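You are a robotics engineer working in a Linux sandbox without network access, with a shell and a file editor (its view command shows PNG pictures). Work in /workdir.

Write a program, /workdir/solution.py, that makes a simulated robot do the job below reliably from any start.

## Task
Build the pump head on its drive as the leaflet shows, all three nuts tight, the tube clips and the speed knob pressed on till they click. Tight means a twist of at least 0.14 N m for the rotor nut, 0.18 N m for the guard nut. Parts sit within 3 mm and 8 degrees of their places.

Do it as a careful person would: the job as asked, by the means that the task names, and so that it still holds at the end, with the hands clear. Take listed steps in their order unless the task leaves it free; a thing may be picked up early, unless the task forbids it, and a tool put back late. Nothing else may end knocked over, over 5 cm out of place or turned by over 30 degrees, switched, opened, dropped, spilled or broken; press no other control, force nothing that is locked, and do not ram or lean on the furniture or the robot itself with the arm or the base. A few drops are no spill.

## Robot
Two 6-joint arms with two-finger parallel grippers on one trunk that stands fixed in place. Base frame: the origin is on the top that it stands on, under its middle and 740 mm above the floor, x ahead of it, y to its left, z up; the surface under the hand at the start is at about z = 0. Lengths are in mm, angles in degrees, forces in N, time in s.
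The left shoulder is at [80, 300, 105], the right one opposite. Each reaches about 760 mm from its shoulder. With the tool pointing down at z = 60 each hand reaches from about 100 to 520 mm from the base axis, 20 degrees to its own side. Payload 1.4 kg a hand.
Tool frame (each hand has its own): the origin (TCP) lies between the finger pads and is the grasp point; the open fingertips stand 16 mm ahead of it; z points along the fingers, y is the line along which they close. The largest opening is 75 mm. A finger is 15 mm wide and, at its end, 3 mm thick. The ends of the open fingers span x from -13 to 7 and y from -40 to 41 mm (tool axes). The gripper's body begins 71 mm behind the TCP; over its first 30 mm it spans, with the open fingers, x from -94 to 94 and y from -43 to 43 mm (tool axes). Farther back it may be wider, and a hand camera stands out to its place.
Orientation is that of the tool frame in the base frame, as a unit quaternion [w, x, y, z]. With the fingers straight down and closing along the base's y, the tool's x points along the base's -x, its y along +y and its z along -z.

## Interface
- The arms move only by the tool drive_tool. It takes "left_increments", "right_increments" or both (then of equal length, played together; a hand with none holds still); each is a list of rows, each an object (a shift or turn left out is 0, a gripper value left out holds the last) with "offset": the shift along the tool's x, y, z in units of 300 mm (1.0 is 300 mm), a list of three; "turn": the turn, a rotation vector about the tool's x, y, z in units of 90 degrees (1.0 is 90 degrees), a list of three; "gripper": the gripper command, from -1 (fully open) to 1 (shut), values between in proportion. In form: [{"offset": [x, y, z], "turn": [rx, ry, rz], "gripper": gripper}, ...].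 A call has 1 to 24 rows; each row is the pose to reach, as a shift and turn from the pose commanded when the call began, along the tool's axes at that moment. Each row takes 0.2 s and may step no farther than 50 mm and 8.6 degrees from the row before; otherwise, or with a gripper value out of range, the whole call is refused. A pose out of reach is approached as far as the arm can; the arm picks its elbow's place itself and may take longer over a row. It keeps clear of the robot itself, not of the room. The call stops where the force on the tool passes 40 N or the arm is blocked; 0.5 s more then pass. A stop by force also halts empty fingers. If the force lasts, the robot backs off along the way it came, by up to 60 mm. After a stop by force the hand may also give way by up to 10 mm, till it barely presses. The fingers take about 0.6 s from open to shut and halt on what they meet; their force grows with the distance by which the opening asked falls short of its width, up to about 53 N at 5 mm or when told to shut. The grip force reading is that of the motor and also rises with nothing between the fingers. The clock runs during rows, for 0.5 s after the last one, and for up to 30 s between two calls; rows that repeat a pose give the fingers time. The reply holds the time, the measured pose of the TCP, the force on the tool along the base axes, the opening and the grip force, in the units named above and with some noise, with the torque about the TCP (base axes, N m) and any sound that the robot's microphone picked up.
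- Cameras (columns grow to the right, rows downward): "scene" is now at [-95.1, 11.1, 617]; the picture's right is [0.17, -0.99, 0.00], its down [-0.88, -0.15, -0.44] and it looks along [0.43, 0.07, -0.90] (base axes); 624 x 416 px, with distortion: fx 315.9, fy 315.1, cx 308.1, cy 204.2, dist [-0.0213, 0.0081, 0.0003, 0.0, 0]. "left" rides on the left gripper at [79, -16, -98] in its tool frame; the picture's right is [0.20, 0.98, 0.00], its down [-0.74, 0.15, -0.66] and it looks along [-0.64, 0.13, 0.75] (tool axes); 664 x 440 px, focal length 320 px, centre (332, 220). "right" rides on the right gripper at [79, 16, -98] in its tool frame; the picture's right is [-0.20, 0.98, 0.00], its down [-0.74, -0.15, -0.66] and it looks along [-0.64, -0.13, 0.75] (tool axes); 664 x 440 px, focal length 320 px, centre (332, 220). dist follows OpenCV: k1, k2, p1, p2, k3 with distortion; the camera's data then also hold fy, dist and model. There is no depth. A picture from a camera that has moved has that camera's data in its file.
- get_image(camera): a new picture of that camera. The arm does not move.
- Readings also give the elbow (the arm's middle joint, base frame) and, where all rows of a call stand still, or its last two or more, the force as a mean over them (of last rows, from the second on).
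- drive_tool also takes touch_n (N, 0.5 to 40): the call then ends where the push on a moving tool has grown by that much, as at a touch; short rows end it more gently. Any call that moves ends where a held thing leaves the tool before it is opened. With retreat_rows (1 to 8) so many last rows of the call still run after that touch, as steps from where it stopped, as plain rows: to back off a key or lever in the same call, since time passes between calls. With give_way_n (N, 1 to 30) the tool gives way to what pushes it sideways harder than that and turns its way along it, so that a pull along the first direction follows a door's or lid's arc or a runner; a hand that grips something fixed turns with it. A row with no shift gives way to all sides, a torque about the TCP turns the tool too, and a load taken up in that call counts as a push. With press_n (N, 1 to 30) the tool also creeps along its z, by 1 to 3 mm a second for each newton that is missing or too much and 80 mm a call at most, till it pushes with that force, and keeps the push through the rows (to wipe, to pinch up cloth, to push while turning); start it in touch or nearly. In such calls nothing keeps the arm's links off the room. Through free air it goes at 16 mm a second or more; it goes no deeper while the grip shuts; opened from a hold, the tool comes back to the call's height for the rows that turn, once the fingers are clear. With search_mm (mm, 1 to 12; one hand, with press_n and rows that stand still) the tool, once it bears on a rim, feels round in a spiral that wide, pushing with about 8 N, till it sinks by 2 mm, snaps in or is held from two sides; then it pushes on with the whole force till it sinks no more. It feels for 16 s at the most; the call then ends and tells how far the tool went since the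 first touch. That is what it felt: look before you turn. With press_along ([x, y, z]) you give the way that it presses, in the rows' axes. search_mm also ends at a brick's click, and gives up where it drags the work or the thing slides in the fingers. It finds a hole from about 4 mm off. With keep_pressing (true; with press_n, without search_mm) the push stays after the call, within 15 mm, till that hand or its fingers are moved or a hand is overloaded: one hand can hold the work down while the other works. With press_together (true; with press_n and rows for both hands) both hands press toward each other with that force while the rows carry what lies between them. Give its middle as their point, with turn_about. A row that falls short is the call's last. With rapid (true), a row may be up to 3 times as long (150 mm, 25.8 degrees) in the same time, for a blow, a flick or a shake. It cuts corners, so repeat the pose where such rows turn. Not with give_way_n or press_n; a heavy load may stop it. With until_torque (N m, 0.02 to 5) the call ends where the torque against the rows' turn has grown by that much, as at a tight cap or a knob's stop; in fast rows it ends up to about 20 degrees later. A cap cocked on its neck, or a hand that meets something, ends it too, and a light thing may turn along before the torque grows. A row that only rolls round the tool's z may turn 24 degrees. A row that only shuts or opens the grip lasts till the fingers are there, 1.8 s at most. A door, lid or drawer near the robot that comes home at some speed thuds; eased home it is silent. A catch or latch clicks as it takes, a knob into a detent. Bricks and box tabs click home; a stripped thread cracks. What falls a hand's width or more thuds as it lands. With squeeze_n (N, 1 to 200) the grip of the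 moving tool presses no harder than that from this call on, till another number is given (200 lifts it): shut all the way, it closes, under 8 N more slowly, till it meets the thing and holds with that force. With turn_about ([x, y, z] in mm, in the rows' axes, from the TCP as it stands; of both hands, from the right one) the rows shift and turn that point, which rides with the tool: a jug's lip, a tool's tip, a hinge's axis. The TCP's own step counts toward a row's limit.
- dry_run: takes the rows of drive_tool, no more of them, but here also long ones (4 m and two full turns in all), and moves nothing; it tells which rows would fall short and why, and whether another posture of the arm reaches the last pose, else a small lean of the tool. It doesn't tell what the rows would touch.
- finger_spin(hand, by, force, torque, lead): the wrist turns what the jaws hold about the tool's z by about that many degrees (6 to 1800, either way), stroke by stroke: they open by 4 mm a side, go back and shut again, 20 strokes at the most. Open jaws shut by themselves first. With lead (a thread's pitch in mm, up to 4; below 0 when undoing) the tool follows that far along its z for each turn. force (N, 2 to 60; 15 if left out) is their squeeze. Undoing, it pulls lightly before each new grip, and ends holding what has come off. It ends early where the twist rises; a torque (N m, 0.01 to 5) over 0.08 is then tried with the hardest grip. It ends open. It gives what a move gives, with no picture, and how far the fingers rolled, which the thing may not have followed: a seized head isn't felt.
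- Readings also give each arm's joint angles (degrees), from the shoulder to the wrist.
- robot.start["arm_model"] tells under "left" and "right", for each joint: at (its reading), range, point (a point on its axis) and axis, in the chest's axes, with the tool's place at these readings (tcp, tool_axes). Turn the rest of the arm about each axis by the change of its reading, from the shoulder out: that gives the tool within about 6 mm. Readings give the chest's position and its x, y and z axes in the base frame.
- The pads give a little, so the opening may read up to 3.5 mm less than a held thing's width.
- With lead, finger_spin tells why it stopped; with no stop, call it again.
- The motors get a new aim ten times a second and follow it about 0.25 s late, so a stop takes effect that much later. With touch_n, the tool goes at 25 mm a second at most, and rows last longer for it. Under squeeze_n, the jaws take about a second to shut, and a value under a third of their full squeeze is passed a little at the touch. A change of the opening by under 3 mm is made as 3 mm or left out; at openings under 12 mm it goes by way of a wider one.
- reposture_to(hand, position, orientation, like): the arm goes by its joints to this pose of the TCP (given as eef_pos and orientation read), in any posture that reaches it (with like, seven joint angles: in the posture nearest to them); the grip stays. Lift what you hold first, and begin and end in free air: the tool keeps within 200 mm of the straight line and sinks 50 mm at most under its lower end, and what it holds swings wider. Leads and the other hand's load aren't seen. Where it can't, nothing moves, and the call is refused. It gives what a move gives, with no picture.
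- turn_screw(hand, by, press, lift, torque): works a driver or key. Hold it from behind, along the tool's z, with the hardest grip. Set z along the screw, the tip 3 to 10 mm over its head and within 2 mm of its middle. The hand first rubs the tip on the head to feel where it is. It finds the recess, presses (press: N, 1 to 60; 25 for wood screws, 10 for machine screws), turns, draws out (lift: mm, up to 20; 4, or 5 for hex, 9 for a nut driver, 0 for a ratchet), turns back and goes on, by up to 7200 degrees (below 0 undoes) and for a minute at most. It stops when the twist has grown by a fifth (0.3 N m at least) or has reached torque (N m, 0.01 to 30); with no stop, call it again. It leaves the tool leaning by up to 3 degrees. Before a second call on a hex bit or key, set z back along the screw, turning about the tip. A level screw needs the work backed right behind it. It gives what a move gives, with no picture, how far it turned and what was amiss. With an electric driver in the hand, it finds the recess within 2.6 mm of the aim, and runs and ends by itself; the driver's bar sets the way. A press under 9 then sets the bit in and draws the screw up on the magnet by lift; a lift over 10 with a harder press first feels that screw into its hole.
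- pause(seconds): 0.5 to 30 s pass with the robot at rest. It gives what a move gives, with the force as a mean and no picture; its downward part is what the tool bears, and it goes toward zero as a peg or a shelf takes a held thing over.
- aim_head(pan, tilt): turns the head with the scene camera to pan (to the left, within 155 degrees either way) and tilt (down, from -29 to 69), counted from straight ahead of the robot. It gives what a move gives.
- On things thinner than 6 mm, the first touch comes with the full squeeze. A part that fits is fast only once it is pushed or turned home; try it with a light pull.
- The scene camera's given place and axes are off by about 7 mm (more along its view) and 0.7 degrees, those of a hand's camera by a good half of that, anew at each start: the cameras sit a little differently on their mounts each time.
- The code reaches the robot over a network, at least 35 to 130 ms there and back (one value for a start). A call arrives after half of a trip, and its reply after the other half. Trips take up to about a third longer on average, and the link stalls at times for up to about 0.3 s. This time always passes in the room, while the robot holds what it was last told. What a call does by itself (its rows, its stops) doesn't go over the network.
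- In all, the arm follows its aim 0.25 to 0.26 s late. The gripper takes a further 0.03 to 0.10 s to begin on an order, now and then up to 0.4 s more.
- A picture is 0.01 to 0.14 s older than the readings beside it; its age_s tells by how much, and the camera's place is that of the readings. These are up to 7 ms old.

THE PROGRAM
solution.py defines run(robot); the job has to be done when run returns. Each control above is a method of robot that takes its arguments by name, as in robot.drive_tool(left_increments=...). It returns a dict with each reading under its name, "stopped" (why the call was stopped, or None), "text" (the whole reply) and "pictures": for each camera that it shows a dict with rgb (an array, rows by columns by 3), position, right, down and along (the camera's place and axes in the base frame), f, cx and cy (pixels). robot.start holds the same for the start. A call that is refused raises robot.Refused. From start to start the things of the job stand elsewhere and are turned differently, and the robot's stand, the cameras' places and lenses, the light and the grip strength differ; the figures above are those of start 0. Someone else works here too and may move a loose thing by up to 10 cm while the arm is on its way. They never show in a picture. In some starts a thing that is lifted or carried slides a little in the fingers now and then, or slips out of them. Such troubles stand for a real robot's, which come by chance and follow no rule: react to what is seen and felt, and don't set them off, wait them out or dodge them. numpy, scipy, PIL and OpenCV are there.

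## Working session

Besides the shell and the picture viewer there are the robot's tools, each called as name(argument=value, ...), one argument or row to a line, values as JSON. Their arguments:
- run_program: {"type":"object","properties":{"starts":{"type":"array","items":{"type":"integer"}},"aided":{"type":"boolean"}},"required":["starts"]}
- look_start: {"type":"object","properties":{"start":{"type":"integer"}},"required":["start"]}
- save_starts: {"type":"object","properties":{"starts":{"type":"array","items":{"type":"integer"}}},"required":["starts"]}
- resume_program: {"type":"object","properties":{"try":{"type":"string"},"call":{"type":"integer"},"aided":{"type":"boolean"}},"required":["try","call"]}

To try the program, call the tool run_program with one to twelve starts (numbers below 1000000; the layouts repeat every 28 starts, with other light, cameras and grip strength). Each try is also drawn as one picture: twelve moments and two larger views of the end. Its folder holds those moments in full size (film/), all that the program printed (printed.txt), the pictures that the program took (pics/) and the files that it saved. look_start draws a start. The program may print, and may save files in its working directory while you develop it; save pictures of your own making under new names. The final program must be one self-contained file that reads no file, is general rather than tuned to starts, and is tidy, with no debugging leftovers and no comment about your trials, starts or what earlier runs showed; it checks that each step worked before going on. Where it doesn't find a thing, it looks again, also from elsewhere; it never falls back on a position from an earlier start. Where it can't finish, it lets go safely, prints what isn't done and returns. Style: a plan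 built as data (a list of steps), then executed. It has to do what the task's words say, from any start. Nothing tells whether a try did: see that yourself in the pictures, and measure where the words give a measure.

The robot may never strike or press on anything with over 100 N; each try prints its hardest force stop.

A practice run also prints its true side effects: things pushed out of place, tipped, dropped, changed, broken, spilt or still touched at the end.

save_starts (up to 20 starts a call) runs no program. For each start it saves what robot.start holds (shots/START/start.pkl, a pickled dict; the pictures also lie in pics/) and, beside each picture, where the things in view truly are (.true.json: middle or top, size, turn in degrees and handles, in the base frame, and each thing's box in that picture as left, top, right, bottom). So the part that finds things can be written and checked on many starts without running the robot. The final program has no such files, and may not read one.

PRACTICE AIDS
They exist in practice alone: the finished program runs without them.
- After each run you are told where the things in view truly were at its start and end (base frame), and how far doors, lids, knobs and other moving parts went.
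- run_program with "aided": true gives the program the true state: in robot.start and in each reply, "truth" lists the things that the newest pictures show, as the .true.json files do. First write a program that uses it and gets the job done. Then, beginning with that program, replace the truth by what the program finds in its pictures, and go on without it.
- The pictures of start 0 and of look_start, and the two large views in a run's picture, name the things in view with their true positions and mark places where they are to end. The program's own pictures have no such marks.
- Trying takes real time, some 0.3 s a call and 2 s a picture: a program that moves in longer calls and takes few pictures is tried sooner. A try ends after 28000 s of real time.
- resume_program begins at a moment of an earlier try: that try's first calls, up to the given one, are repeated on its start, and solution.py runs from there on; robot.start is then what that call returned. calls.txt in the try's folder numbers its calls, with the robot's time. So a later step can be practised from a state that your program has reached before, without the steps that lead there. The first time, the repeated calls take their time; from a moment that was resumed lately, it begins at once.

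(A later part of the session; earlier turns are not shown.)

View /tmp/a.png

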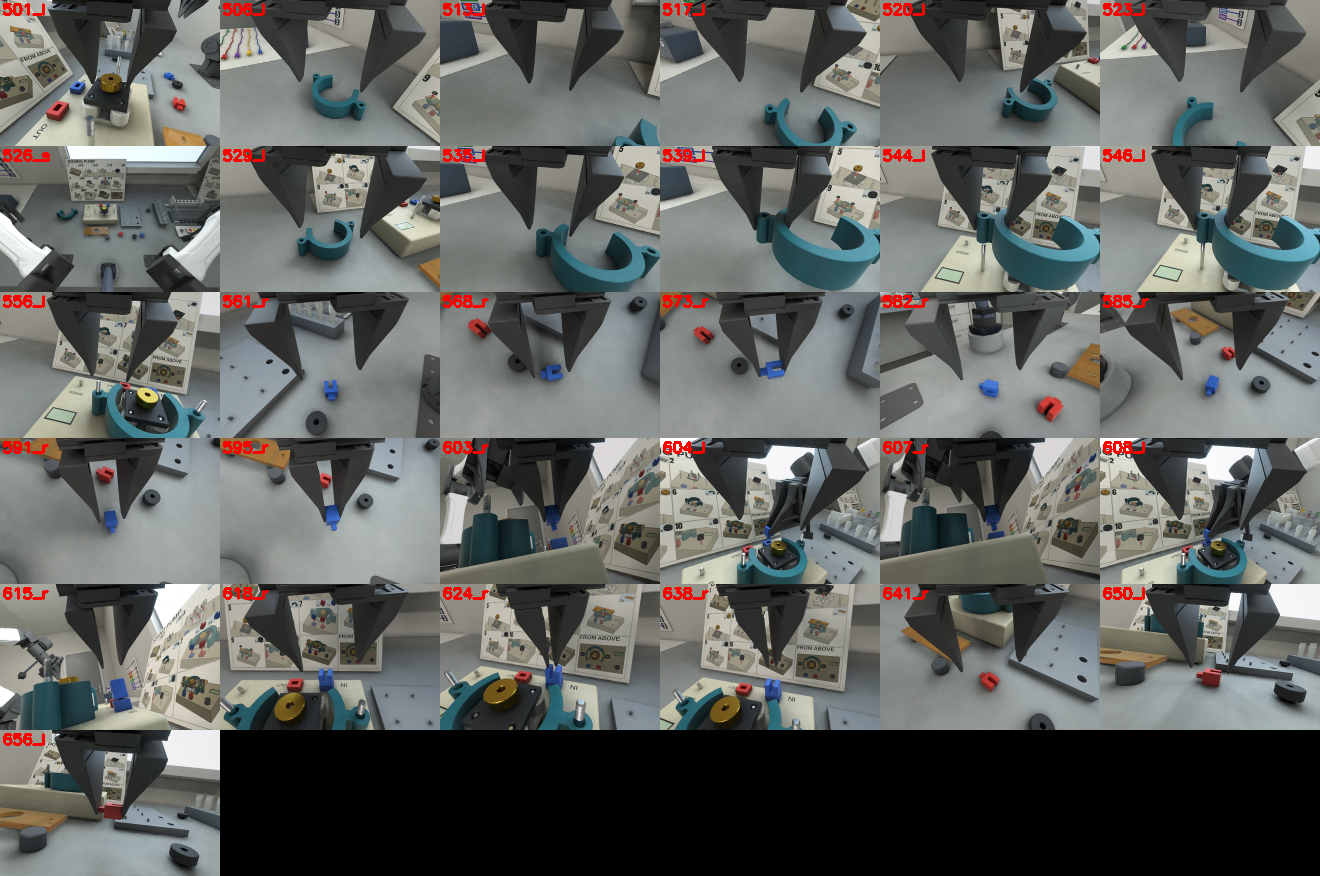

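View /tmp/b.png

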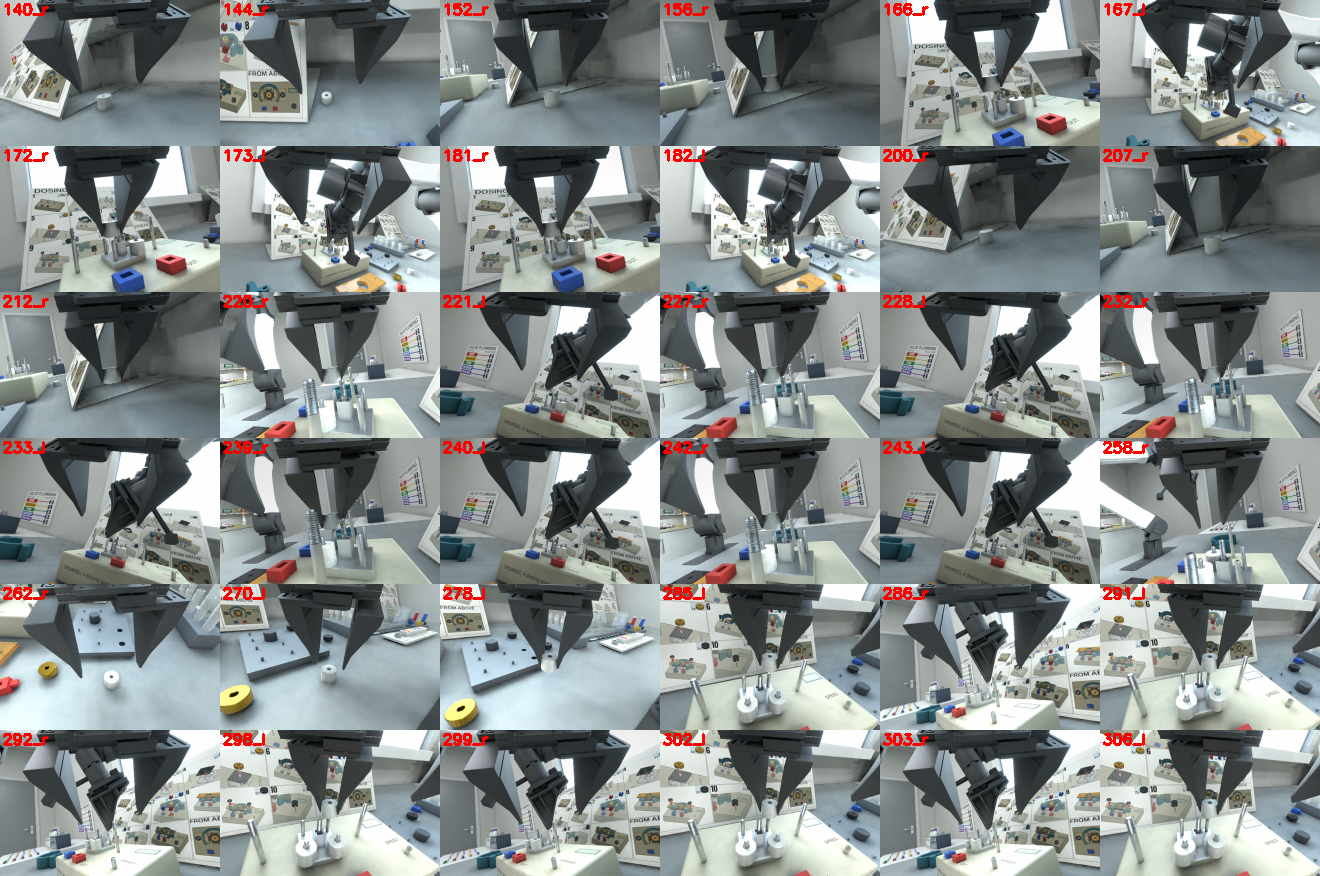

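run_program(
  starts=[481,483,488,490,492,494,495,498,499,500,501,502],
)

```text
start 481: the program ran to its end; ended at 1514 s after 1036 calls; force stops 0; side effects: none; picture: runs/029_start481/film.png
truly, at the start (base frame, mm): pump drive middle [365.0, -27.0, 57.0], turned -90.0 degrees; pump rotor middle [247.0, 140.0, 17.0], turned 162.0 degrees; rotor plate middle [291.0, 278.0, 4.0], turned 116.0 degrees; tube track middle [480.0, 313.0, 19.0], turned 118.0 degrees; rotor guard middle [228.0, -53.0, 14.0], turned -88.0 degrees; roller middle [262.0, 78.0, 9.0], turned 164.0 degrees; roller middle [459.0, -174.0, 9.0], turned 55.0 degrees; roller middle [446.0, -394.0, 9.0], turned -60.0 degrees; roller middle [472.0, 55.0, 9.0], turned 94.0 degrees; rotor nut middle [489.0, -267.0, 11.0], turned 63.0 degrees; guard nut middle [398.0, -367.0, 13.0], turned -180.0 degrees; guard nut middle [265.0, -312.0, 8.0], turned 175.0 degrees; blue tube clip middle [136.0, -98.0, 8.0], turned 112.0 degrees; red tube clip middle [361.0, -172.0, 8.0], turned -104.0 degrees; speed knob middle [263.0, -217.0, 10.0], turned 72.0 degrees; peg board middle [385.0, -275.0, 11.0], turned -90.0 degrees
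truly, at the end (base frame, mm): pump drive middle [365.0, -28.0, 57.0], turned -90.0 degrees; pump rotor middle [375.0, 0.0, 72.0], turned 179.0 degrees; rotor plate middle [375.0, 0.0, 86.0], turned 90.0 degrees; tube track middle [384.0, -1.0, 74.0], turned -90.0 degrees; rotor guard middle [375.0, -1.0, 96.0], turned -90.0 degrees; roller middle [357.0, -18.0, 72.0], turned -137.0 degrees; roller middle [357.0, 17.0, 72.0], turned -20.0 degrees; rotor nut middle [375.0, 0.0, 99.0], turned 172.0 degrees; guard nut middle [375.0, 64.0, 108.0], turned 139.0 degrees; guard nut middle [375.0, -64.0, 108.0], turned 146.0 degrees; blue tube clip middle [313.0, 26.0, 72.0], turned 90.0 degrees; red tube clip middle [313.0, -26.0, 72.0], turned 90.0 degrees; speed knob middle [325.0, -112.0, 65.0], turned 57.0 degrees; collection tube middle [309.0, -465.0, 42.0], turned -90.0 degrees; collection tube middle [347.0, -465.0, 42.0], turned -90.0 degrees; collection tube middle [385.0, -465.0, 42.0], turned -90.0 degrees
rotor: done
roller 1: done
roller 2: done
roller 3: done
roller 4: done
plate: done
rotor nut: done
track: done
blue clip: done
red clip: done
guard: done
guard nut 1: done
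guard nut 2: done
knob: done
The pump head is built.

start 483: the program ran to its end; ended at 1653 s after 1090 calls; force stops 0; side effects: none; picture: runs/029_start483/film.png
truly, at the start (base frame, mm): pump drive middle [358.0, -18.0, 57.0], turned -56.0 degrees; pump rotor middle [79.0, -89.0, 17.0], turned -71.0 degrees; rotor plate middle [115.0, 58.0, 4.0], turned -14.0 degrees; tube track middle [198.0, 208.0, 19.0], turned -117.0 degrees; rotor guard middle [265.0, -133.0, 14.0], turned -46.0 degrees; roller middle [319.0, -257.0, 9.0], turned 154.0 degrees; roller middle [640.0, -138.0, 9.0], turned 50.0 degrees; roller middle [353.0, -303.0, 9.0], turned -19.0 degrees; roller middle [421.0, -206.0, 9.0], turned 155.0 degrees; rotor nut middle [484.0, -138.0, 8.0], turned -128.0 degrees; guard nut middle [376.0, -240.0, 8.0], turned -21.0 degrees; guard nut middle [508.0, -358.0, 8.0], turned 147.0 degrees; blue tube clip middle [683.0, -214.0, 8.0], turned -34.0 degrees; red tube clip middle [431.0, -265.0, 8.0], turned -126.0 degrees; speed knob middle [454.0, -327.0, 10.0], turned 121.0 degrees; peg board middle [537.0, -205.0, 11.0], turned -45.0 degrees
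truly, at the end (base frame, mm): pump drive middle [359.0, -18.0, 57.0], turned -56.0 degrees; pump rotor middle [352.0, 10.0, 72.0], turned 34.0 degrees; rotor plate middle [352.0, 10.0, 86.0], turned 34.0 degrees; tube track middle [359.0, 15.0, 74.0], turned -56.0 degrees; rotor guard middle [351.0, 10.0, 96.0], turned -56.0 degrees; roller middle [347.0, -14.0, 72.0], turned 117.0 degrees; roller middle [327.0, 15.0, 72.0], turned 174.0 degrees; rotor nut middle [351.0, 11.0, 99.0], turned -16.0 degrees; guard nut middle [316.0, 64.0, 108.0], turned 54.0 degrees; guard nut middle [387.0, -42.0, 108.0], turned 76.0 degrees; blue tube clip middle [286.0, -2.0, 72.0], turned 123.0 degrees; red tube clip middle [315.0, -45.0, 72.0], turned 123.0 degrees; speed knob middle [372.0, -110.0, 65.0], turned -130.0 degrees; guard rest middle [265.0, -133.0, 5.0], turned -46.0 degrees; selector valve middle [-134.0, 559.0, 57.0], turned -45.0 degrees
rotor: done
roller 1: done
roller 2: done
roller 3: done
roller 4: done
plate: done
rotor nut: done
track: done
blue clip: done
red clip: done
guard: done
guard nut 1: done
guard nut 2: done
knob: done
The pump head is built.

start 488: the program ran to its end; ended at 1569 s after 1056 calls; force stops 0; side effects: none; picture: runs/029_start488/film.png
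truly, at the start (base frame, mm): pump drive middle [363.0, 32.0, 57.0], turned -85.0 degrees; pump rotor middle [175.0, 262.0, 17.0], turned 100.0 degrees; rotor plate middle [94.0, 22.0, 4.0], turned 22.0 degrees; tube track middle [543.0, 302.0, 19.0], turned -100.0 degrees; rotor guard middle [209.0, -9.0, 14.0], turned -80.0 degrees; roller middle [250.0, -393.0, 9.0], turned 30.0 degrees; roller middle [217.0, -152.0, 9.0], turned -49.0 degrees; roller middle [261.0, -167.0, 9.0], turned 4.0 degrees; roller middle [425.0, -367.0, 9.0], turned 26.0 degrees; rotor nut middle [356.0, -359.0, 13.0], turned 3.0 degrees; guard nut middle [237.0, -286.0, 8.0], turned -104.0 degrees; guard nut middle [264.0, -124.0, 8.0], turned -76.0 degrees; blue tube clip middle [351.0, -121.0, 8.0], turned 77.0 degrees; red tube clip middle [101.0, -99.0, 8.0], turned -85.0 degrees; speed knob middle [362.0, -249.0, 24.0], turned 175.0 degrees; peg board middle [385.0, -275.0, 11.0], turned -90.0 degrees
truly, at the end (base frame, mm): pump drive middle [363.0, 32.0, 57.0], turned -85.0 degrees; pump rotor middle [371.0, 60.0, 72.0], turned -84.0 degrees; rotor plate middle [371.0, 60.0, 86.0], turned 96.0 degrees; tube track middle [380.0, 60.0, 74.0], turned -85.0 degrees; rotor guard middle [371.0, 60.0, 96.0], turned -85.0 degrees; roller middle [356.0, 41.0, 72.0], turned 65.0 degrees; roller middle [352.0, 76.0, 72.0], turned -73.0 degrees; rotor nut middle [371.0, 60.0, 99.0], turned 118.0 degrees; guard nut middle [365.0, 124.0, 108.0], turned -27.0 degrees; guard nut middle [377.0, -4.0, 108.0], turned 171.0 degrees; blue tube clip middle [307.0, 81.0, 72.0], turned 95.0 degrees; red tube clip middle [311.0, 29.0, 72.0], turned 95.0 degrees; speed knob middle [331.0, -56.0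, 65.0], turned 105.0 degrees; collection tube middle [309.0, -465.0, 42.0], turned -90.0 degrees; collection tube middle [347.0, -465.0, 42.0], turned -90.0 degrees; collection tube middle [385.0, -465.0, 42.0], turned -90.0 degrees
rotor: done
roller 1: done
roller 2: done
roller 3: done
roller 4: done
plate: done
rotor nut: done
track: done
blue clip: done
red clip: done
guard: done
guard nut 1: done
guard nut 2: done
knob: done
The pump head is built.

start 490: the program ran to its end; ended at 1698 s after 1119 calls; force stops 0; side effects: none; picture: runs/029_start490/film.png
truly, at the start (base frame, mm): pump drive middle [365.0, -27.0, 57.0], turned -90.0 degrees; pump rotor middle [243.0, 136.0, 17.0], turned 9.0 degrees; rotor plate middle [369.0, 161.0, 4.0], turned -70.0 degrees; tube track middle [475.0, 342.0, 19.0], turned 126.0 degrees; rotor guard middle [225.0, 1.0, 14.0], turned -94.0 degrees; roller middle [199.0, -253.0, 9.0], turned -157.0 degrees; roller middle [277.0, -48.0, 9.0], turned -153.0 degrees; roller middle [233.0, -202.0, 9.0], turned 174.0 degrees; roller middle [475.0, -152.0, 9.0], turned -112.0 degrees; rotor nut middle [214.0, -332.0, 8.0], turned 98.0 degrees; guard nut middle [204.0, -150.0, 8.0], turned 106.0 degrees; guard nut middle [533.0, -323.0, 8.0], turned 145.0 degrees; blue tube clip middle [416.0, -165.0, 8.0], turned -38.0 degrees; red tube clip middle [478.0, -397.0, 8.0], turned 126.0 degrees; speed knob middle [325.0, -369.0, 10.0], turned -121.0 degrees; peg board middle [385.0, -275.0, 11.0], turned -90.0 degrees
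truly, at the end (base frame, mm): pump drive middle [365.0, -28.0, 57.0], turned -90.0 degrees; pump rotor middle [375.0, 0.0, 72.0], turned -93.0 degrees; rotor plate middle [375.0, -1.0, 86.0], turned -93.0 degrees; tube track middle [383.0, 0.0, 74.0], turned -90.0 degrees; rotor guard middle [375.0, 0.0, 96.0], turned -90.0 degrees; roller middle [359.0, 18.0, 72.0], turned 28.0 degrees; roller middle [392.0, -19.0, 72.0], turned 162.0 degrees; roller middle [357.0, -17.0, 72.0], turned -131.0 degrees; rotor nut middle [375.0, 0.0, 99.0], turned -155.0 degrees; guard nut middle [375.0, -64.0, 108.0], turned 48.0 degrees; guard nut middle [375.0, 64.0, 108.0], turned 108.0 degrees; blue tube clip middle [313.0, 26.0, 72.0], turned 89.0 degrees; red tube clip middle [313.0, -26.0, 72.0], turned 90.0 degrees; speed knob middle [325.0, -112.0, 65.0], turned -151.0 degrees; collection tube middle [309.0, -465.0, 42.0], turned -90.0 degrees; collection tube middle [347.0, -465.0, 42.0], turned -90.0 degrees
rotor: done
roller 1: done
roller 2: done
roller 3: done
roller 4: done
plate: done
rotor nut: done
track: the track has slipped out of the fingers
track: done
blue clip: done
red clip: the red clip has slipped out of the fingers
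red clip: done
guard: done
guard nut 1: done
guard nut 2: done
knob: done
The pump head is built.

start 492: the program ran to its end; ended at 1719 s after 1107 calls; force stops 0; side effects: none; picture: runs/029_start492/film.png
truly, at the start (base frame, mm): pump drive middle [365.0, -27.0, 57.0], turned -90.0 degrees; pump rotor middle [404.0, 327.0, 17.0], turned 122.0 degrees; rotor plate middle [220.0, 143.0, 4.0], turned 24.0 degrees; tube track middle [398.0, 204.0, 19.0], turned 166.0 degrees; rotor guard middle [224.0, 16.0, 14.0], turned -91.0 degrees; roller middle [161.0, -170.0, 9.0], turned -97.0 degrees; roller middle [159.0, 9.0, 9.0], turned -45.0 degrees; roller middle [235.0, -292.0, 9.0], turned 103.0 degrees; roller middle [319.0, -255.0, 23.0], turned 55.0 degrees; rotor nut middle [513.0, -272.0, 8.0], turned -166.0 degrees; guard nut middle [261.0, -138.0, 8.0], turned -117.0 degrees; guard nut middle [252.0, -389.0, 8.0], turned 38.0 degrees; blue tube clip middle [377.0, -169.0, 8.0], turned -35.0 degrees; red tube clip middle [175.0, -242.0, 8.0], turned -98.0 degrees; speed knob middle [418.0, -340.0, 24.0], turned -23.0 degrees; peg board middle [385.0, -275.0, 11.0], turned -90.0 degrees
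truly, at the end (base frame, mm): pump drive middle [365.0, -27.0, 57.0], turned -90.0 degrees; pump rotor middle [375.0, 0.0, 72.0], turned 1.0 degrees; rotor plate middle [375.0, -1.0, 86.0], turned 1.0 degrees; tube track middle [384.0, -1.0, 74.0], turned -90.0 degrees; rotor guard middle [375.0, 0.0, 96.0], turned -90.0 degrees; roller middle [357.0, 17.0, 72.0], turned -31.0 degrees; roller middle [358.0, -18.0, 72.0], turned -155.0 degrees; rotor nut middle [375.0, 0.0, 99.0], turned -111.0 degrees; guard nut middle [375.0, -64.0, 108.0], turned -148.0 degrees; guard nut middle [375.0, 64.0, 108.0], turned -10.0 degrees; blue tube clip middle [313.0, 26.0, 72.0], turned 89.0 degrees; red tube clip middle [313.0, -26.0, 72.0], turned -91.0 degrees; speed knob middle [325.0, -112.0, 65.0], turned -23.0 degrees; collection tube middle [309.0, -465.0, 42.0], turned -90.0 degrees; collection tube middle [347.0, -465.0, 42.0], turned -90.0 degrees; collection tube middle [385.0, -465.0, 42.0], turned -90.0 degrees
rotor: done
roller 1: done
roller 2: done
roller 3: done
roller 4: done
plate: done
rotor nut: done
track: the track has slipped out of the fingers
track: done
blue clip: done
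red clip: the red clip has slipped out of the fingers
red clip: done
guard: done
guard nut 1: done
guard nut 2: done
knob: done
The pump head is built.

start 494: the program ran to its end; ended at 1667 s after 1103 calls; force stops 0; side effects: none; picture: runs/029_start494/film.png
truly, at the start (base frame, mm): pump drive middle [346.0, 21.0, 57.0], turned -90.0 degrees; pump rotor middle [198.0, 264.0, 17.0], turned 109.0 degrees; rotor plate middle [167.0, 350.0, 4.0], turned 24.0 degrees; tube track middle [374.0, 296.0, 19.0], turned -90.0 degrees; rotor guard middle [204.0, -17.0, 14.0], turned -81.0 degrees; roller middle [111.0, -16.0, 9.0], turned 20.0 degrees; roller middle [150.0, 127.0, 9.0], turned 108.0 degrees; roller middle [372.0, 168.0, 9.0], turned -5.0 degrees; roller middle [406.0, -276.0, 23.0], turned 13.0 degrees; rotor nut middle [276.0, -320.0, 8.0], turned -2.0 degrees; guard nut middle [184.0, -145.0, 8.0], turned 81.0 degrees; guard nut middle [466.0, -226.0, 8.0], turned -173.0 degrees; blue tube clip middle [541.0, -256.0, 8.0], turned -18.0 degrees; red tube clip middle [336.0, -129.0, 8.0], turned -42.0 degrees; speed knob middle [122.0, -107.0, 10.0], turned 160.0 degrees; collection tube middle [411.0, -415.0, 42.0], turned -90.0 degrees
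truly, at the end (base frame, mm): pump drive middle [346.0, 21.0, 57.0], turned -90.0 degrees; pump rotor middle [356.0, 48.0, 72.0], turned 88.0 degrees; rotor plate middle [356.0, 48.0, 86.0], turned 88.0 degrees; tube track middle [365.0, 48.0, 74.0], turned -90.0 degrees; rotor guard middle [356.0, 49.0, 96.0], turned -90.0 degrees; roller middle [339.0, 66.0, 72.0], turned 94.0 degrees; roller middle [338.0, 31.0, 72.0], turned 40.0 degrees; rotor nut middle [356.0, 49.0, 99.0], turned 134.0 degrees; guard nut middle [356.0, -15.0, 108.0], turned -6.0 degrees; guard nut middle [356.0, 113.0, 108.0], turned -146.0 degrees; blue tube clip middle [294.0, 75.0, 72.0], turned 88.0 degrees; red tube clip middle [294.0, 23.0, 72.0], turned 89.0 degrees; speed knob middle [306.0, -63.0, 65.0], turned 85.0 degrees; collection tube middle [259.0, -415.0, 42.0], turned -90.0 degrees; collection tube middle [297.0, -415.0, 42.0], turned -90.0 degrees; collection tube middle [335.0, -415.0, 42.0], turned -90.0 degrees
rotor: done
roller 1: done
roller 2: done
roller 3: done
roller 4: done
plate: the plate has moved
plate: done
rotor nut: done
track: done
blue clip: done
red clip: done
guard: done
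guard nut 1: done
guard nut 2: done
knob: done
The pump head is built.

start 495: the program ran to its end; ended at 1574 s after 1054 calls; force stops 0; side effects: none; picture: runs/029_start495/film.png
truly, at the start (base frame, mm): pump drive middle [365.0, 73.0, 57.0], turned -90.0 degrees; pump rotor middle [325.0, 241.0, 17.0], turned -119.0 degrees; rotor plate middle [171.0, 228.0, 4.0], turned -63.0 degrees; tube track middle [348.0, 385.0, 19.0], turned -125.0 degrees; rotor guard middle [241.0, 73.0, 14.0], turned -91.0 degrees; roller middle [300.0, -303.0, 9.0], turned 139.0 degrees; roller middle [149.0, 68.0, 9.0], turned -23.0 degrees; roller middle [471.0, 32.0, 9.0], turned -164.0 degrees; roller middle [367.0, -116.0, 23.0], turned -2.0 degrees; rotor nut middle [208.0, -161.0, 8.0], turned -109.0 degrees; guard nut middle [514.0, -230.0, 8.0], turned -47.0 degrees; guard nut middle [252.0, -40.0, 8.0], turned -55.0 degrees; blue tube clip middle [181.0, -41.0, 8.0], turned -8.0 degrees; red tube clip middle [358.0, -288.0, 8.0], turned 3.0 degrees; speed knob middle [295.0, -85.0, 13.0], turned 179.0 degrees; collection tube middle [385.0, -365.0, 42.0], turned -90.0 degrees
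truly, at the end (base frame, mm): pump drive middle [365.0, 72.0, 57.0], turned -90.0 degrees; pump rotor middle [375.0, 100.0, 72.0], turned 178.0 degrees; rotor plate middle [375.0, 100.0, 86.0], turned -92.0 degrees; tube track middle [384.0, 99.0, 74.0], turned -90.0 degrees; rotor guard middle [375.0, 100.0, 96.0], turned -90.0 degrees; roller middle [358.0, 118.0, 72.0], turned 122.0 degrees; roller middle [357.0, 83.0, 72.0], turned -40.0 degrees; rotor nut middle [375.0, 100.0, 99.0], turned -78.0 degrees; guard nut middle [375.0, 164.0, 108.0], turned -35.0 degrees; guard nut middle [375.0, 36.0, 108.0], turned -177.0 degrees; blue tube clip middle [313.0, 126.0, 72.0], turned 89.0 degrees; red tube clip middle [313.0, 74.0, 72.0], turned 88.0 degrees; speed knob middle [325.0, -12.0, 65.0], turned 43.0 degrees; collection tube middle [309.0, -365.0, 42.0], turned -90.0 degrees; collection tube middle [347.0, -365.0, 42.0], turned -90.0 degrees; manifold lid middle [243.0, -590.0, 15.0], turned -90.0 degrees
rotor: done
roller 1: done
roller 2: done
roller 3: done
roller 4: done
plate: done
rotor nut: done
track: done
blue clip: done
red clip: done
guard: done
guard nut 1: done
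guard nut 2: done
knob: done
The pump head is built.

start 498: the program ran to its end; ended at 1448 s after 967 calls; force stops 0; side effects: none; picture: runs/029_start498/film.png
truly, at the start (base frame, mm): pump drive middle [376.0, 74.0, 57.0], turned -74.0 degrees; pump rotor middle [235.0, 279.0, 17.0], turned 25.0 degrees; rotor plate middle [228.0, 358.0, 4.0], turned -173.0 degrees; tube track middle [505.0, 395.0, 19.0], turned -152.0 degrees; rotor guard middle [204.0, 127.0, 14.0], turned -77.0 degrees; roller middle [152.0, 8.0, 9.0], turned 53.0 degrees; roller middle [235.0, -160.0, 9.0], turned -133.0 degrees; roller middle [277.0, -158.0, 9.0], turned -156.0 degrees; roller middle [424.0, -191.0, 23.0], turned 38.0 degrees; rotor nut middle [230.0, -57.0, 8.0], turned 14.0 degrees; guard nut middle [229.0, -230.0, 8.0], turned -116.0 degrees; guard nut middle [518.0, -204.0, 8.0], turned 24.0 degrees; blue tube clip middle [326.0, -295.0, 8.0], turned -97.0 degrees; red tube clip middle [160.0, -216.0, 8.0], turned 26.0 degrees; speed knob middle [216.0, -108.0, 10.0], turned 102.0 degrees; collection tube middle [385.0, -365.0, 42.0], turned -90.0 degrees
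truly, at the end (base frame, mm): pump drive middle [376.0, 74.0, 57.0], turned -74.0 degrees; pump rotor middle [378.0, 103.0, 72.0], turned 11.0 degrees; rotor plate middle [378.0, 103.0, 86.0], turned 11.0 degrees; tube track middle [386.0, 105.0, 74.0], turned -74.0 degrees; rotor guard middle [378.0, 102.0, 96.0], turned -74.0 degrees; roller middle [364.0, 82.0, 72.0], turned 49.0 degrees; roller middle [357.0, 116.0, 72.0], turned 153.0 degrees; rotor nut middle [378.0, 103.0, 99.0], turned 83.0 degrees; guard nut middle [360.0, 164.0, 108.0], turned 157.0 degrees; guard nut middle [395.0, 41.0, 108.0], turned -53.0 degrees; blue tube clip middle [311.0, 111.0, 72.0], turned 106.0 degrees; red tube clip middle [325.0, 61.0, 72.0], turned 107.0 degrees; speed knob middle [360.0, -19.0, 65.0], turned 126.0 degrees; collection tube middle [309.0, -365.0, 42.0], turned -90.0 degrees; collection tube middle [347.0, -365.0, 42.0], turned -90.0 degrees; manifold lid middle [243.0, -590.0, 15.0], turned -90.0 degrees
rotor: done
roller 1: done
roller 2: done
roller 3: done
roller 4: done
plate: done
rotor nut: done
track: done
blue clip: done
red clip: done
guard: done
guard nut 1: done
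guard nut 2: done
knob: done
The pump head is built.

start 499: the program ran to its end; ended at 1507 s after 985 calls; force stops 0; side effects: none; picture: runs/029_start499/film.png
truly, at the start (base frame, mm): pump drive middle [376.0, -121.0, 57.0], turned -93.0 degrees; pump rotor middle [95.0, -97.0, 17.0], turned 92.0 degrees; rotor plate middle [399.0, 49.0, 4.0], turned -120.0 degrees; tube track middle [472.0, 247.0, 19.0], turned -8.0 degrees; rotor guard middle [238.0, -115.0, 14.0], turned -89.0 degrees; roller middle [198.0, -364.0, 9.0], turned 77.0 degrees; roller middle [313.0, -290.0, 9.0], turned -72.0 degrees; roller middle [374.0, -437.0, 23.0], turned 141.0 degrees; roller middle [263.0, -394.0, 9.0], turned 123.0 degrees; rotor nut middle [449.0, -277.0, 8.0], turned -88.0 degrees; guard nut middle [475.0, -369.0, 22.0], turned 118.0 degrees; guard nut middle [192.0, -285.0, 8.0], turned -105.0 degrees; blue tube clip middle [162.0, -232.0, 8.0], turned 3.0 degrees; red tube clip middle [132.0, -162.0, 8.0], turned -22.0 degrees; speed knob middle [470.0, -462.0, 10.0], turned -85.0 degrees; peg board middle [385.0, -375.0, 11.0], turned -90.0 degrees
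truly, at the end (base frame, mm): pump drive middle [376.0, -121.0, 57.0], turned -93.0 degrees; pump rotor middle [388.0, -95.0, 72.0], turned 177.0 degrees; rotor plate middle [388.0, -95.0, 86.0], turned 176.0 degrees; tube track middle [396.0, -95.0, 74.0], turned -93.0 degrees; rotor guard middle [388.0, -95.0, 96.0], turned -93.0 degrees; roller middle [405.0, -114.0, 72.0], turned 168.0 degrees; roller middle [371.0, -76.0, 72.0], turned -28.0 degrees; roller middle [369.0, -111.0, 72.0], turned -168.0 degrees; rotor nut middle [387.0, -94.0, 99.0], turned 43.0 degrees; guard nut middle [384.0, -158.0, 108.0], turned 102.0 degrees; guard nut middle [391.0, -30.0, 108.0], turned 167.0 degrees; blue tube clip middle [327.0, -65.0, 72.0], turned 86.0 degrees; red tube clip middle [324.0, -117.0, 72.0], turned 85.0 degrees; speed knob middle [331.0, -203.0, 65.0], turned -73.0 degrees; purple connector middle [221.0, 549.0, 7.0], turned -6.0 degrees; yellow connector middle [259.0, 549.0, 7.0], turned -6.0 degrees
rotor: done
roller 1: done
roller 2: done
roller 3: done
roller 4: done
plate: done
rotor nut: done
track: done
blue clip: done
red clip: done
guard: done
guard nut 1: done
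guard nut 2: done
knob: done
The pump head is built.

start 500: the program ran to its end; ended at 1569 s after 1023 calls; force stops 0; side effects: none; picture: runs/029_start500/film.png
truly, at the start (base frame, mm): pump drive middle [365.0, 73.0, 57.0], turned -90.0 degrees; pump rotor middle [176.0, 218.0, 17.0], turned -108.0 degrees; tube track middle [340.0, 278.0, 19.0], turned 173.0 degrees; rotor guard middle [241.0, 82.0, 14.0], turned -86.0 degrees; roller middle [509.0, -237.0, 9.0], turned 134.0 degrees; roller middle [352.0, -67.0, 9.0], turned -150.0 degrees; roller middle [177.0, 55.0, 9.0], turned -29.0 degrees; roller middle [213.0, -135.0, 9.0], turned -135.0 degrees; rotor nut middle [425.0, -222.0, 22.0], turned 49.0 degrees; guard nut middle [258.0, -292.0, 8.0], turned 56.0 degrees; guard nut middle [165.0, -59.0, 8.0], turned -123.0 degrees; blue tube clip middle [276.0, -210.0, 8.0], turned -94.0 degrees; red tube clip middle [130.0, -163.0, 8.0], turned -170.0 degrees; speed knob middle [242.0, -41.0, 10.0], turned 157.0 degrees; collection tube middle [385.0, -365.0, 42.0], turned -90.0 degrees; collection tube middle [423.0, -365.0, 42.0], turned -90.0 degrees
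truly, at the end (base frame, mm): pump drive middle [365.0, 73.0, 57.0], turned -90.0 degrees; pump rotor middle [375.0, 100.0, 72.0], turned -2.0 degrees; rotor plate middle [376.0, 100.0, 86.0], turned -92.0 degrees; tube track middle [384.0, 100.0, 74.0], turned -90.0 degrees; rotor guard middle [375.0, 100.0, 96.0], turned -90.0 degrees; roller middle [357.0, 82.0, 72.0], turned 27.0 degrees; roller middle [358.0, 118.0, 72.0], turned 178.0 degrees; rotor nut middle [375.0, 100.0, 99.0], turned 138.0 degrees; guard nut middle [375.0, 164.0, 108.0], turned 142.0 degrees; guard nut middle [375.0, 36.0, 108.0], turned -158.0 degrees; blue tube clip middle [313.0, 126.0, 72.0], turned 89.0 degrees; red tube clip middle [313.0, 74.0, 72.0], turned 89.0 degrees; speed knob middle [325.0, -12.0, 65.0], turned 127.0 degrees; collection tube middle [309.0, -365.0, 42.0], turned -90.0 degrees; collection tube middle [347.0, -365.0, 42.0], turned -90.0 degrees; manifold lid middle [243.0, -590.0, 15.0], turned -90.0 degrees
rotor: done
roller 1: done
roller 2: done
roller 3: done
roller 4: done
plate: done
rotor nut: done
track: done
blue clip: done
red clip: done
guard: done
guard nut 1: done
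guard nut 2: done
knob: done
The pump head is built.

start 501: the program ran to its end; ended at 1771 s after 1167 calls; force stops 0; side effects: none; picture: runs/029_start501/film.png
truly, at the start (base frame, mm): pump drive middle [365.0, -27.0, 57.0], turned -90.0 degrees; pump rotor middle [202.0, 231.0, 17.0], turned -81.0 degrees; rotor plate middle [420.0, 410.0, 4.0], turned 121.0 degrees; tube track middle [391.0, 222.0, 19.0], turned -77.0 degrees; rotor guard middle [231.0, -58.0, 14.0], turned -82.0 degrees; roller middle [338.0, -409.0, 9.0], turned -17.0 degrees; roller middle [155.0, -113.0, 9.0], turned -111.0 degrees; roller middle [233.0, -274.0, 9.0], turned 161.0 degrees; roller middle [312.0, -237.0, 23.0], turned 164.0 degrees; rotor nut middle [233.0, -365.0, 8.0], turned 71.0 degrees; guard nut middle [148.0, -66.0, 8.0], turned -169.0 degrees; guard nut middle [537.0, -301.0, 8.0], turned -46.0 degrees; blue tube clip middle [470.0, -133.0, 8.0], turned 32.0 degrees; speed knob middle [386.0, -199.0, 10.0], turned 101.0 degrees; peg board middle [365.0, -282.0, 11.0], turned -96.0 degrees; collection tube middle [385.0, -465.0, 42.0], turned -90.0 degrees
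truly, at the end (base frame, mm): pump drive middle [365.0, -27.0, 57.0], turned -90.0 degrees; pump rotor middle [375.0, 0.0, 72.0], turned -94.0 degrees; rotor plate middle [375.0, 0.0, 86.0], turned 175.0 degrees; tube track middle [383.0, 0.0, 74.0], turned -90.0 degrees; rotor guard middle [375.0, 0.0, 96.0], turned -90.0 degrees; roller middle [359.0, 19.0, 72.0], turned 23.0 degrees; roller middle [356.0, -16.0, 72.0], turned -27.0 degrees; rotor nut middle [375.0, 0.0, 99.0], turned -155.0 degrees; guard nut middle [375.0, -64.0, 108.0], turned 55.0 degrees; guard nut middle [375.0, 64.0, 108.0], turned -120.0 degrees; blue tube clip middle [313.0, 26.0, 72.0], turned 89.0 degrees; red tube clip middle [313.0, -26.0, 72.0], turned 91.0 degrees; speed knob middle [325.0, -112.0, 65.0], turned 146.0 degrees; collection tube middle [309.0, -465.0, 42.0], turned -90.0 degrees; collection tube middle [347.0, -465.0, 42.0], turned -90.0 degrees; collection tube middle [385.0, -465.0, 42.0], turned -90.0 degrees
rotor: done
roller 1: done
roller 2: the roller 2 has slipped out of the fingers
roller 2: done
roller 3: done
roller 4: done
plate: done
rotor nut: done
track: done
blue clip: done
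red clip: the robot does not let the arm go that way
red clip: the red clip has slipped out of the fingers
red clip: the robot does not let the arm go that way
red clip: done
guard: done
guard nut 1: done
guard nut 2: done
knob: done
The pump head is built.

start 502: the program ran to its end; ended at 1863 s after 1174 calls; force stops 0; side effects: none; picture: runs/029_start502/film.png
truly, at the start (base frame, mm): pump drive middle [357.0, -32.0, 57.0], turned -85.0 degrees; pump rotor middle [419.0, 150.0, 17.0], turned -61.0 degrees; rotor plate middle [247.0, 152.0, 4.0], turned 135.0 degrees; tube track middle [448.0, 274.0, 19.0], turned -165.0 degrees; rotor guard middle [196.0, -46.0, 14.0], turned -69.0 degrees; roller middle [332.0, -325.0, 23.0], turned -179.0 degrees; roller middle [204.0, -143.0, 9.0], turned 118.0 degrees; roller middle [158.0, -69.0, 9.0], turned -38.0 degrees; roller middle [223.0, -290.0, 9.0], turned -94.0 degrees; rotor nut middle [465.0, -213.0, 22.0], turned -162.0 degrees; guard nut middle [266.0, -234.0, 8.0], turned -173.0 degrees; guard nut middle [362.0, -208.0, 22.0], turned -110.0 degrees; red tube clip middle [315.0, -181.0, 8.0], turned -177.0 degrees; speed knob middle [432.0, -368.0, 10.0], turned 107.0 degrees; peg board middle [385.0, -275.0, 11.0], turned -90.0 degrees; collection tube middle [385.0, -465.0, 42.0], turned -90.0 degrees
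truly, at the end (base frame, mm): pump drive middle [357.0, -32.0, 57.0], turned -85.0 degrees; pump rotor middle [364.0, -4.0, 72.0], turned -179.0 degrees; rotor plate middle [364.0, -4.0, 86.0], turned -179.0 degrees; tube track middle [372.0, -3.0, 74.0], turned -85.0 degrees; rotor guard middle [364.0, -4.0, 96.0], turned -85.0 degrees; roller middle [346.0, 14.0, 72.0], turned -25.0 degrees; roller middle [347.0, -22.0, 72.0], turned 91.0 degrees; rotor nut middle [364.0, -4.0, 99.0], turned -172.0 degrees; guard nut middle [359.0, 60.0, 108.0], turned -143.0 degrees; guard nut middle [370.0, -67.0, 108.0], turned 166.0 degrees; blue tube clip middle [300.0, 17.0, 72.0], turned 95.0 degrees; red tube clip middle [305.0, -35.0, 72.0], turned 94.0 degrees; speed knob middle [324.0, -119.0, 65.0], turned 157.0 degrees; collection tube middle [309.0, -465.0, 42.0], turned -90.0 degrees; collection tube middle [347.0, -465.0, 42.0], turned -90.0 degrees; collection tube middle [385.0, -465.0, 42.0], turned -90.0 degrees
rotor: done
roller 1: done
roller 2: done
roller 3: done
roller 4: done
plate: done
rotor nut: done
track: done
blue clip: done
red clip: done
guard: done
guard nut 1: done
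guard nut 2: done
knob: done
The pump head is built.
```

```bash
cd /workdir; pkill -f mon.sh; cmp solution.py clean_029.py && echo same; ls runs | tail -14; wc -l solution.py; ls runs/029_start490
```

```text
same
028_start465
028_start469
029_start481
029_start483
029_start488
029_start490
029_start492
029_start494
029_start495
029_start498
029_start499
029_start500
029_start501
029_start502
2808 solution.py
calls.txt
film
film.png
pics
printed.txt
solution.py
```

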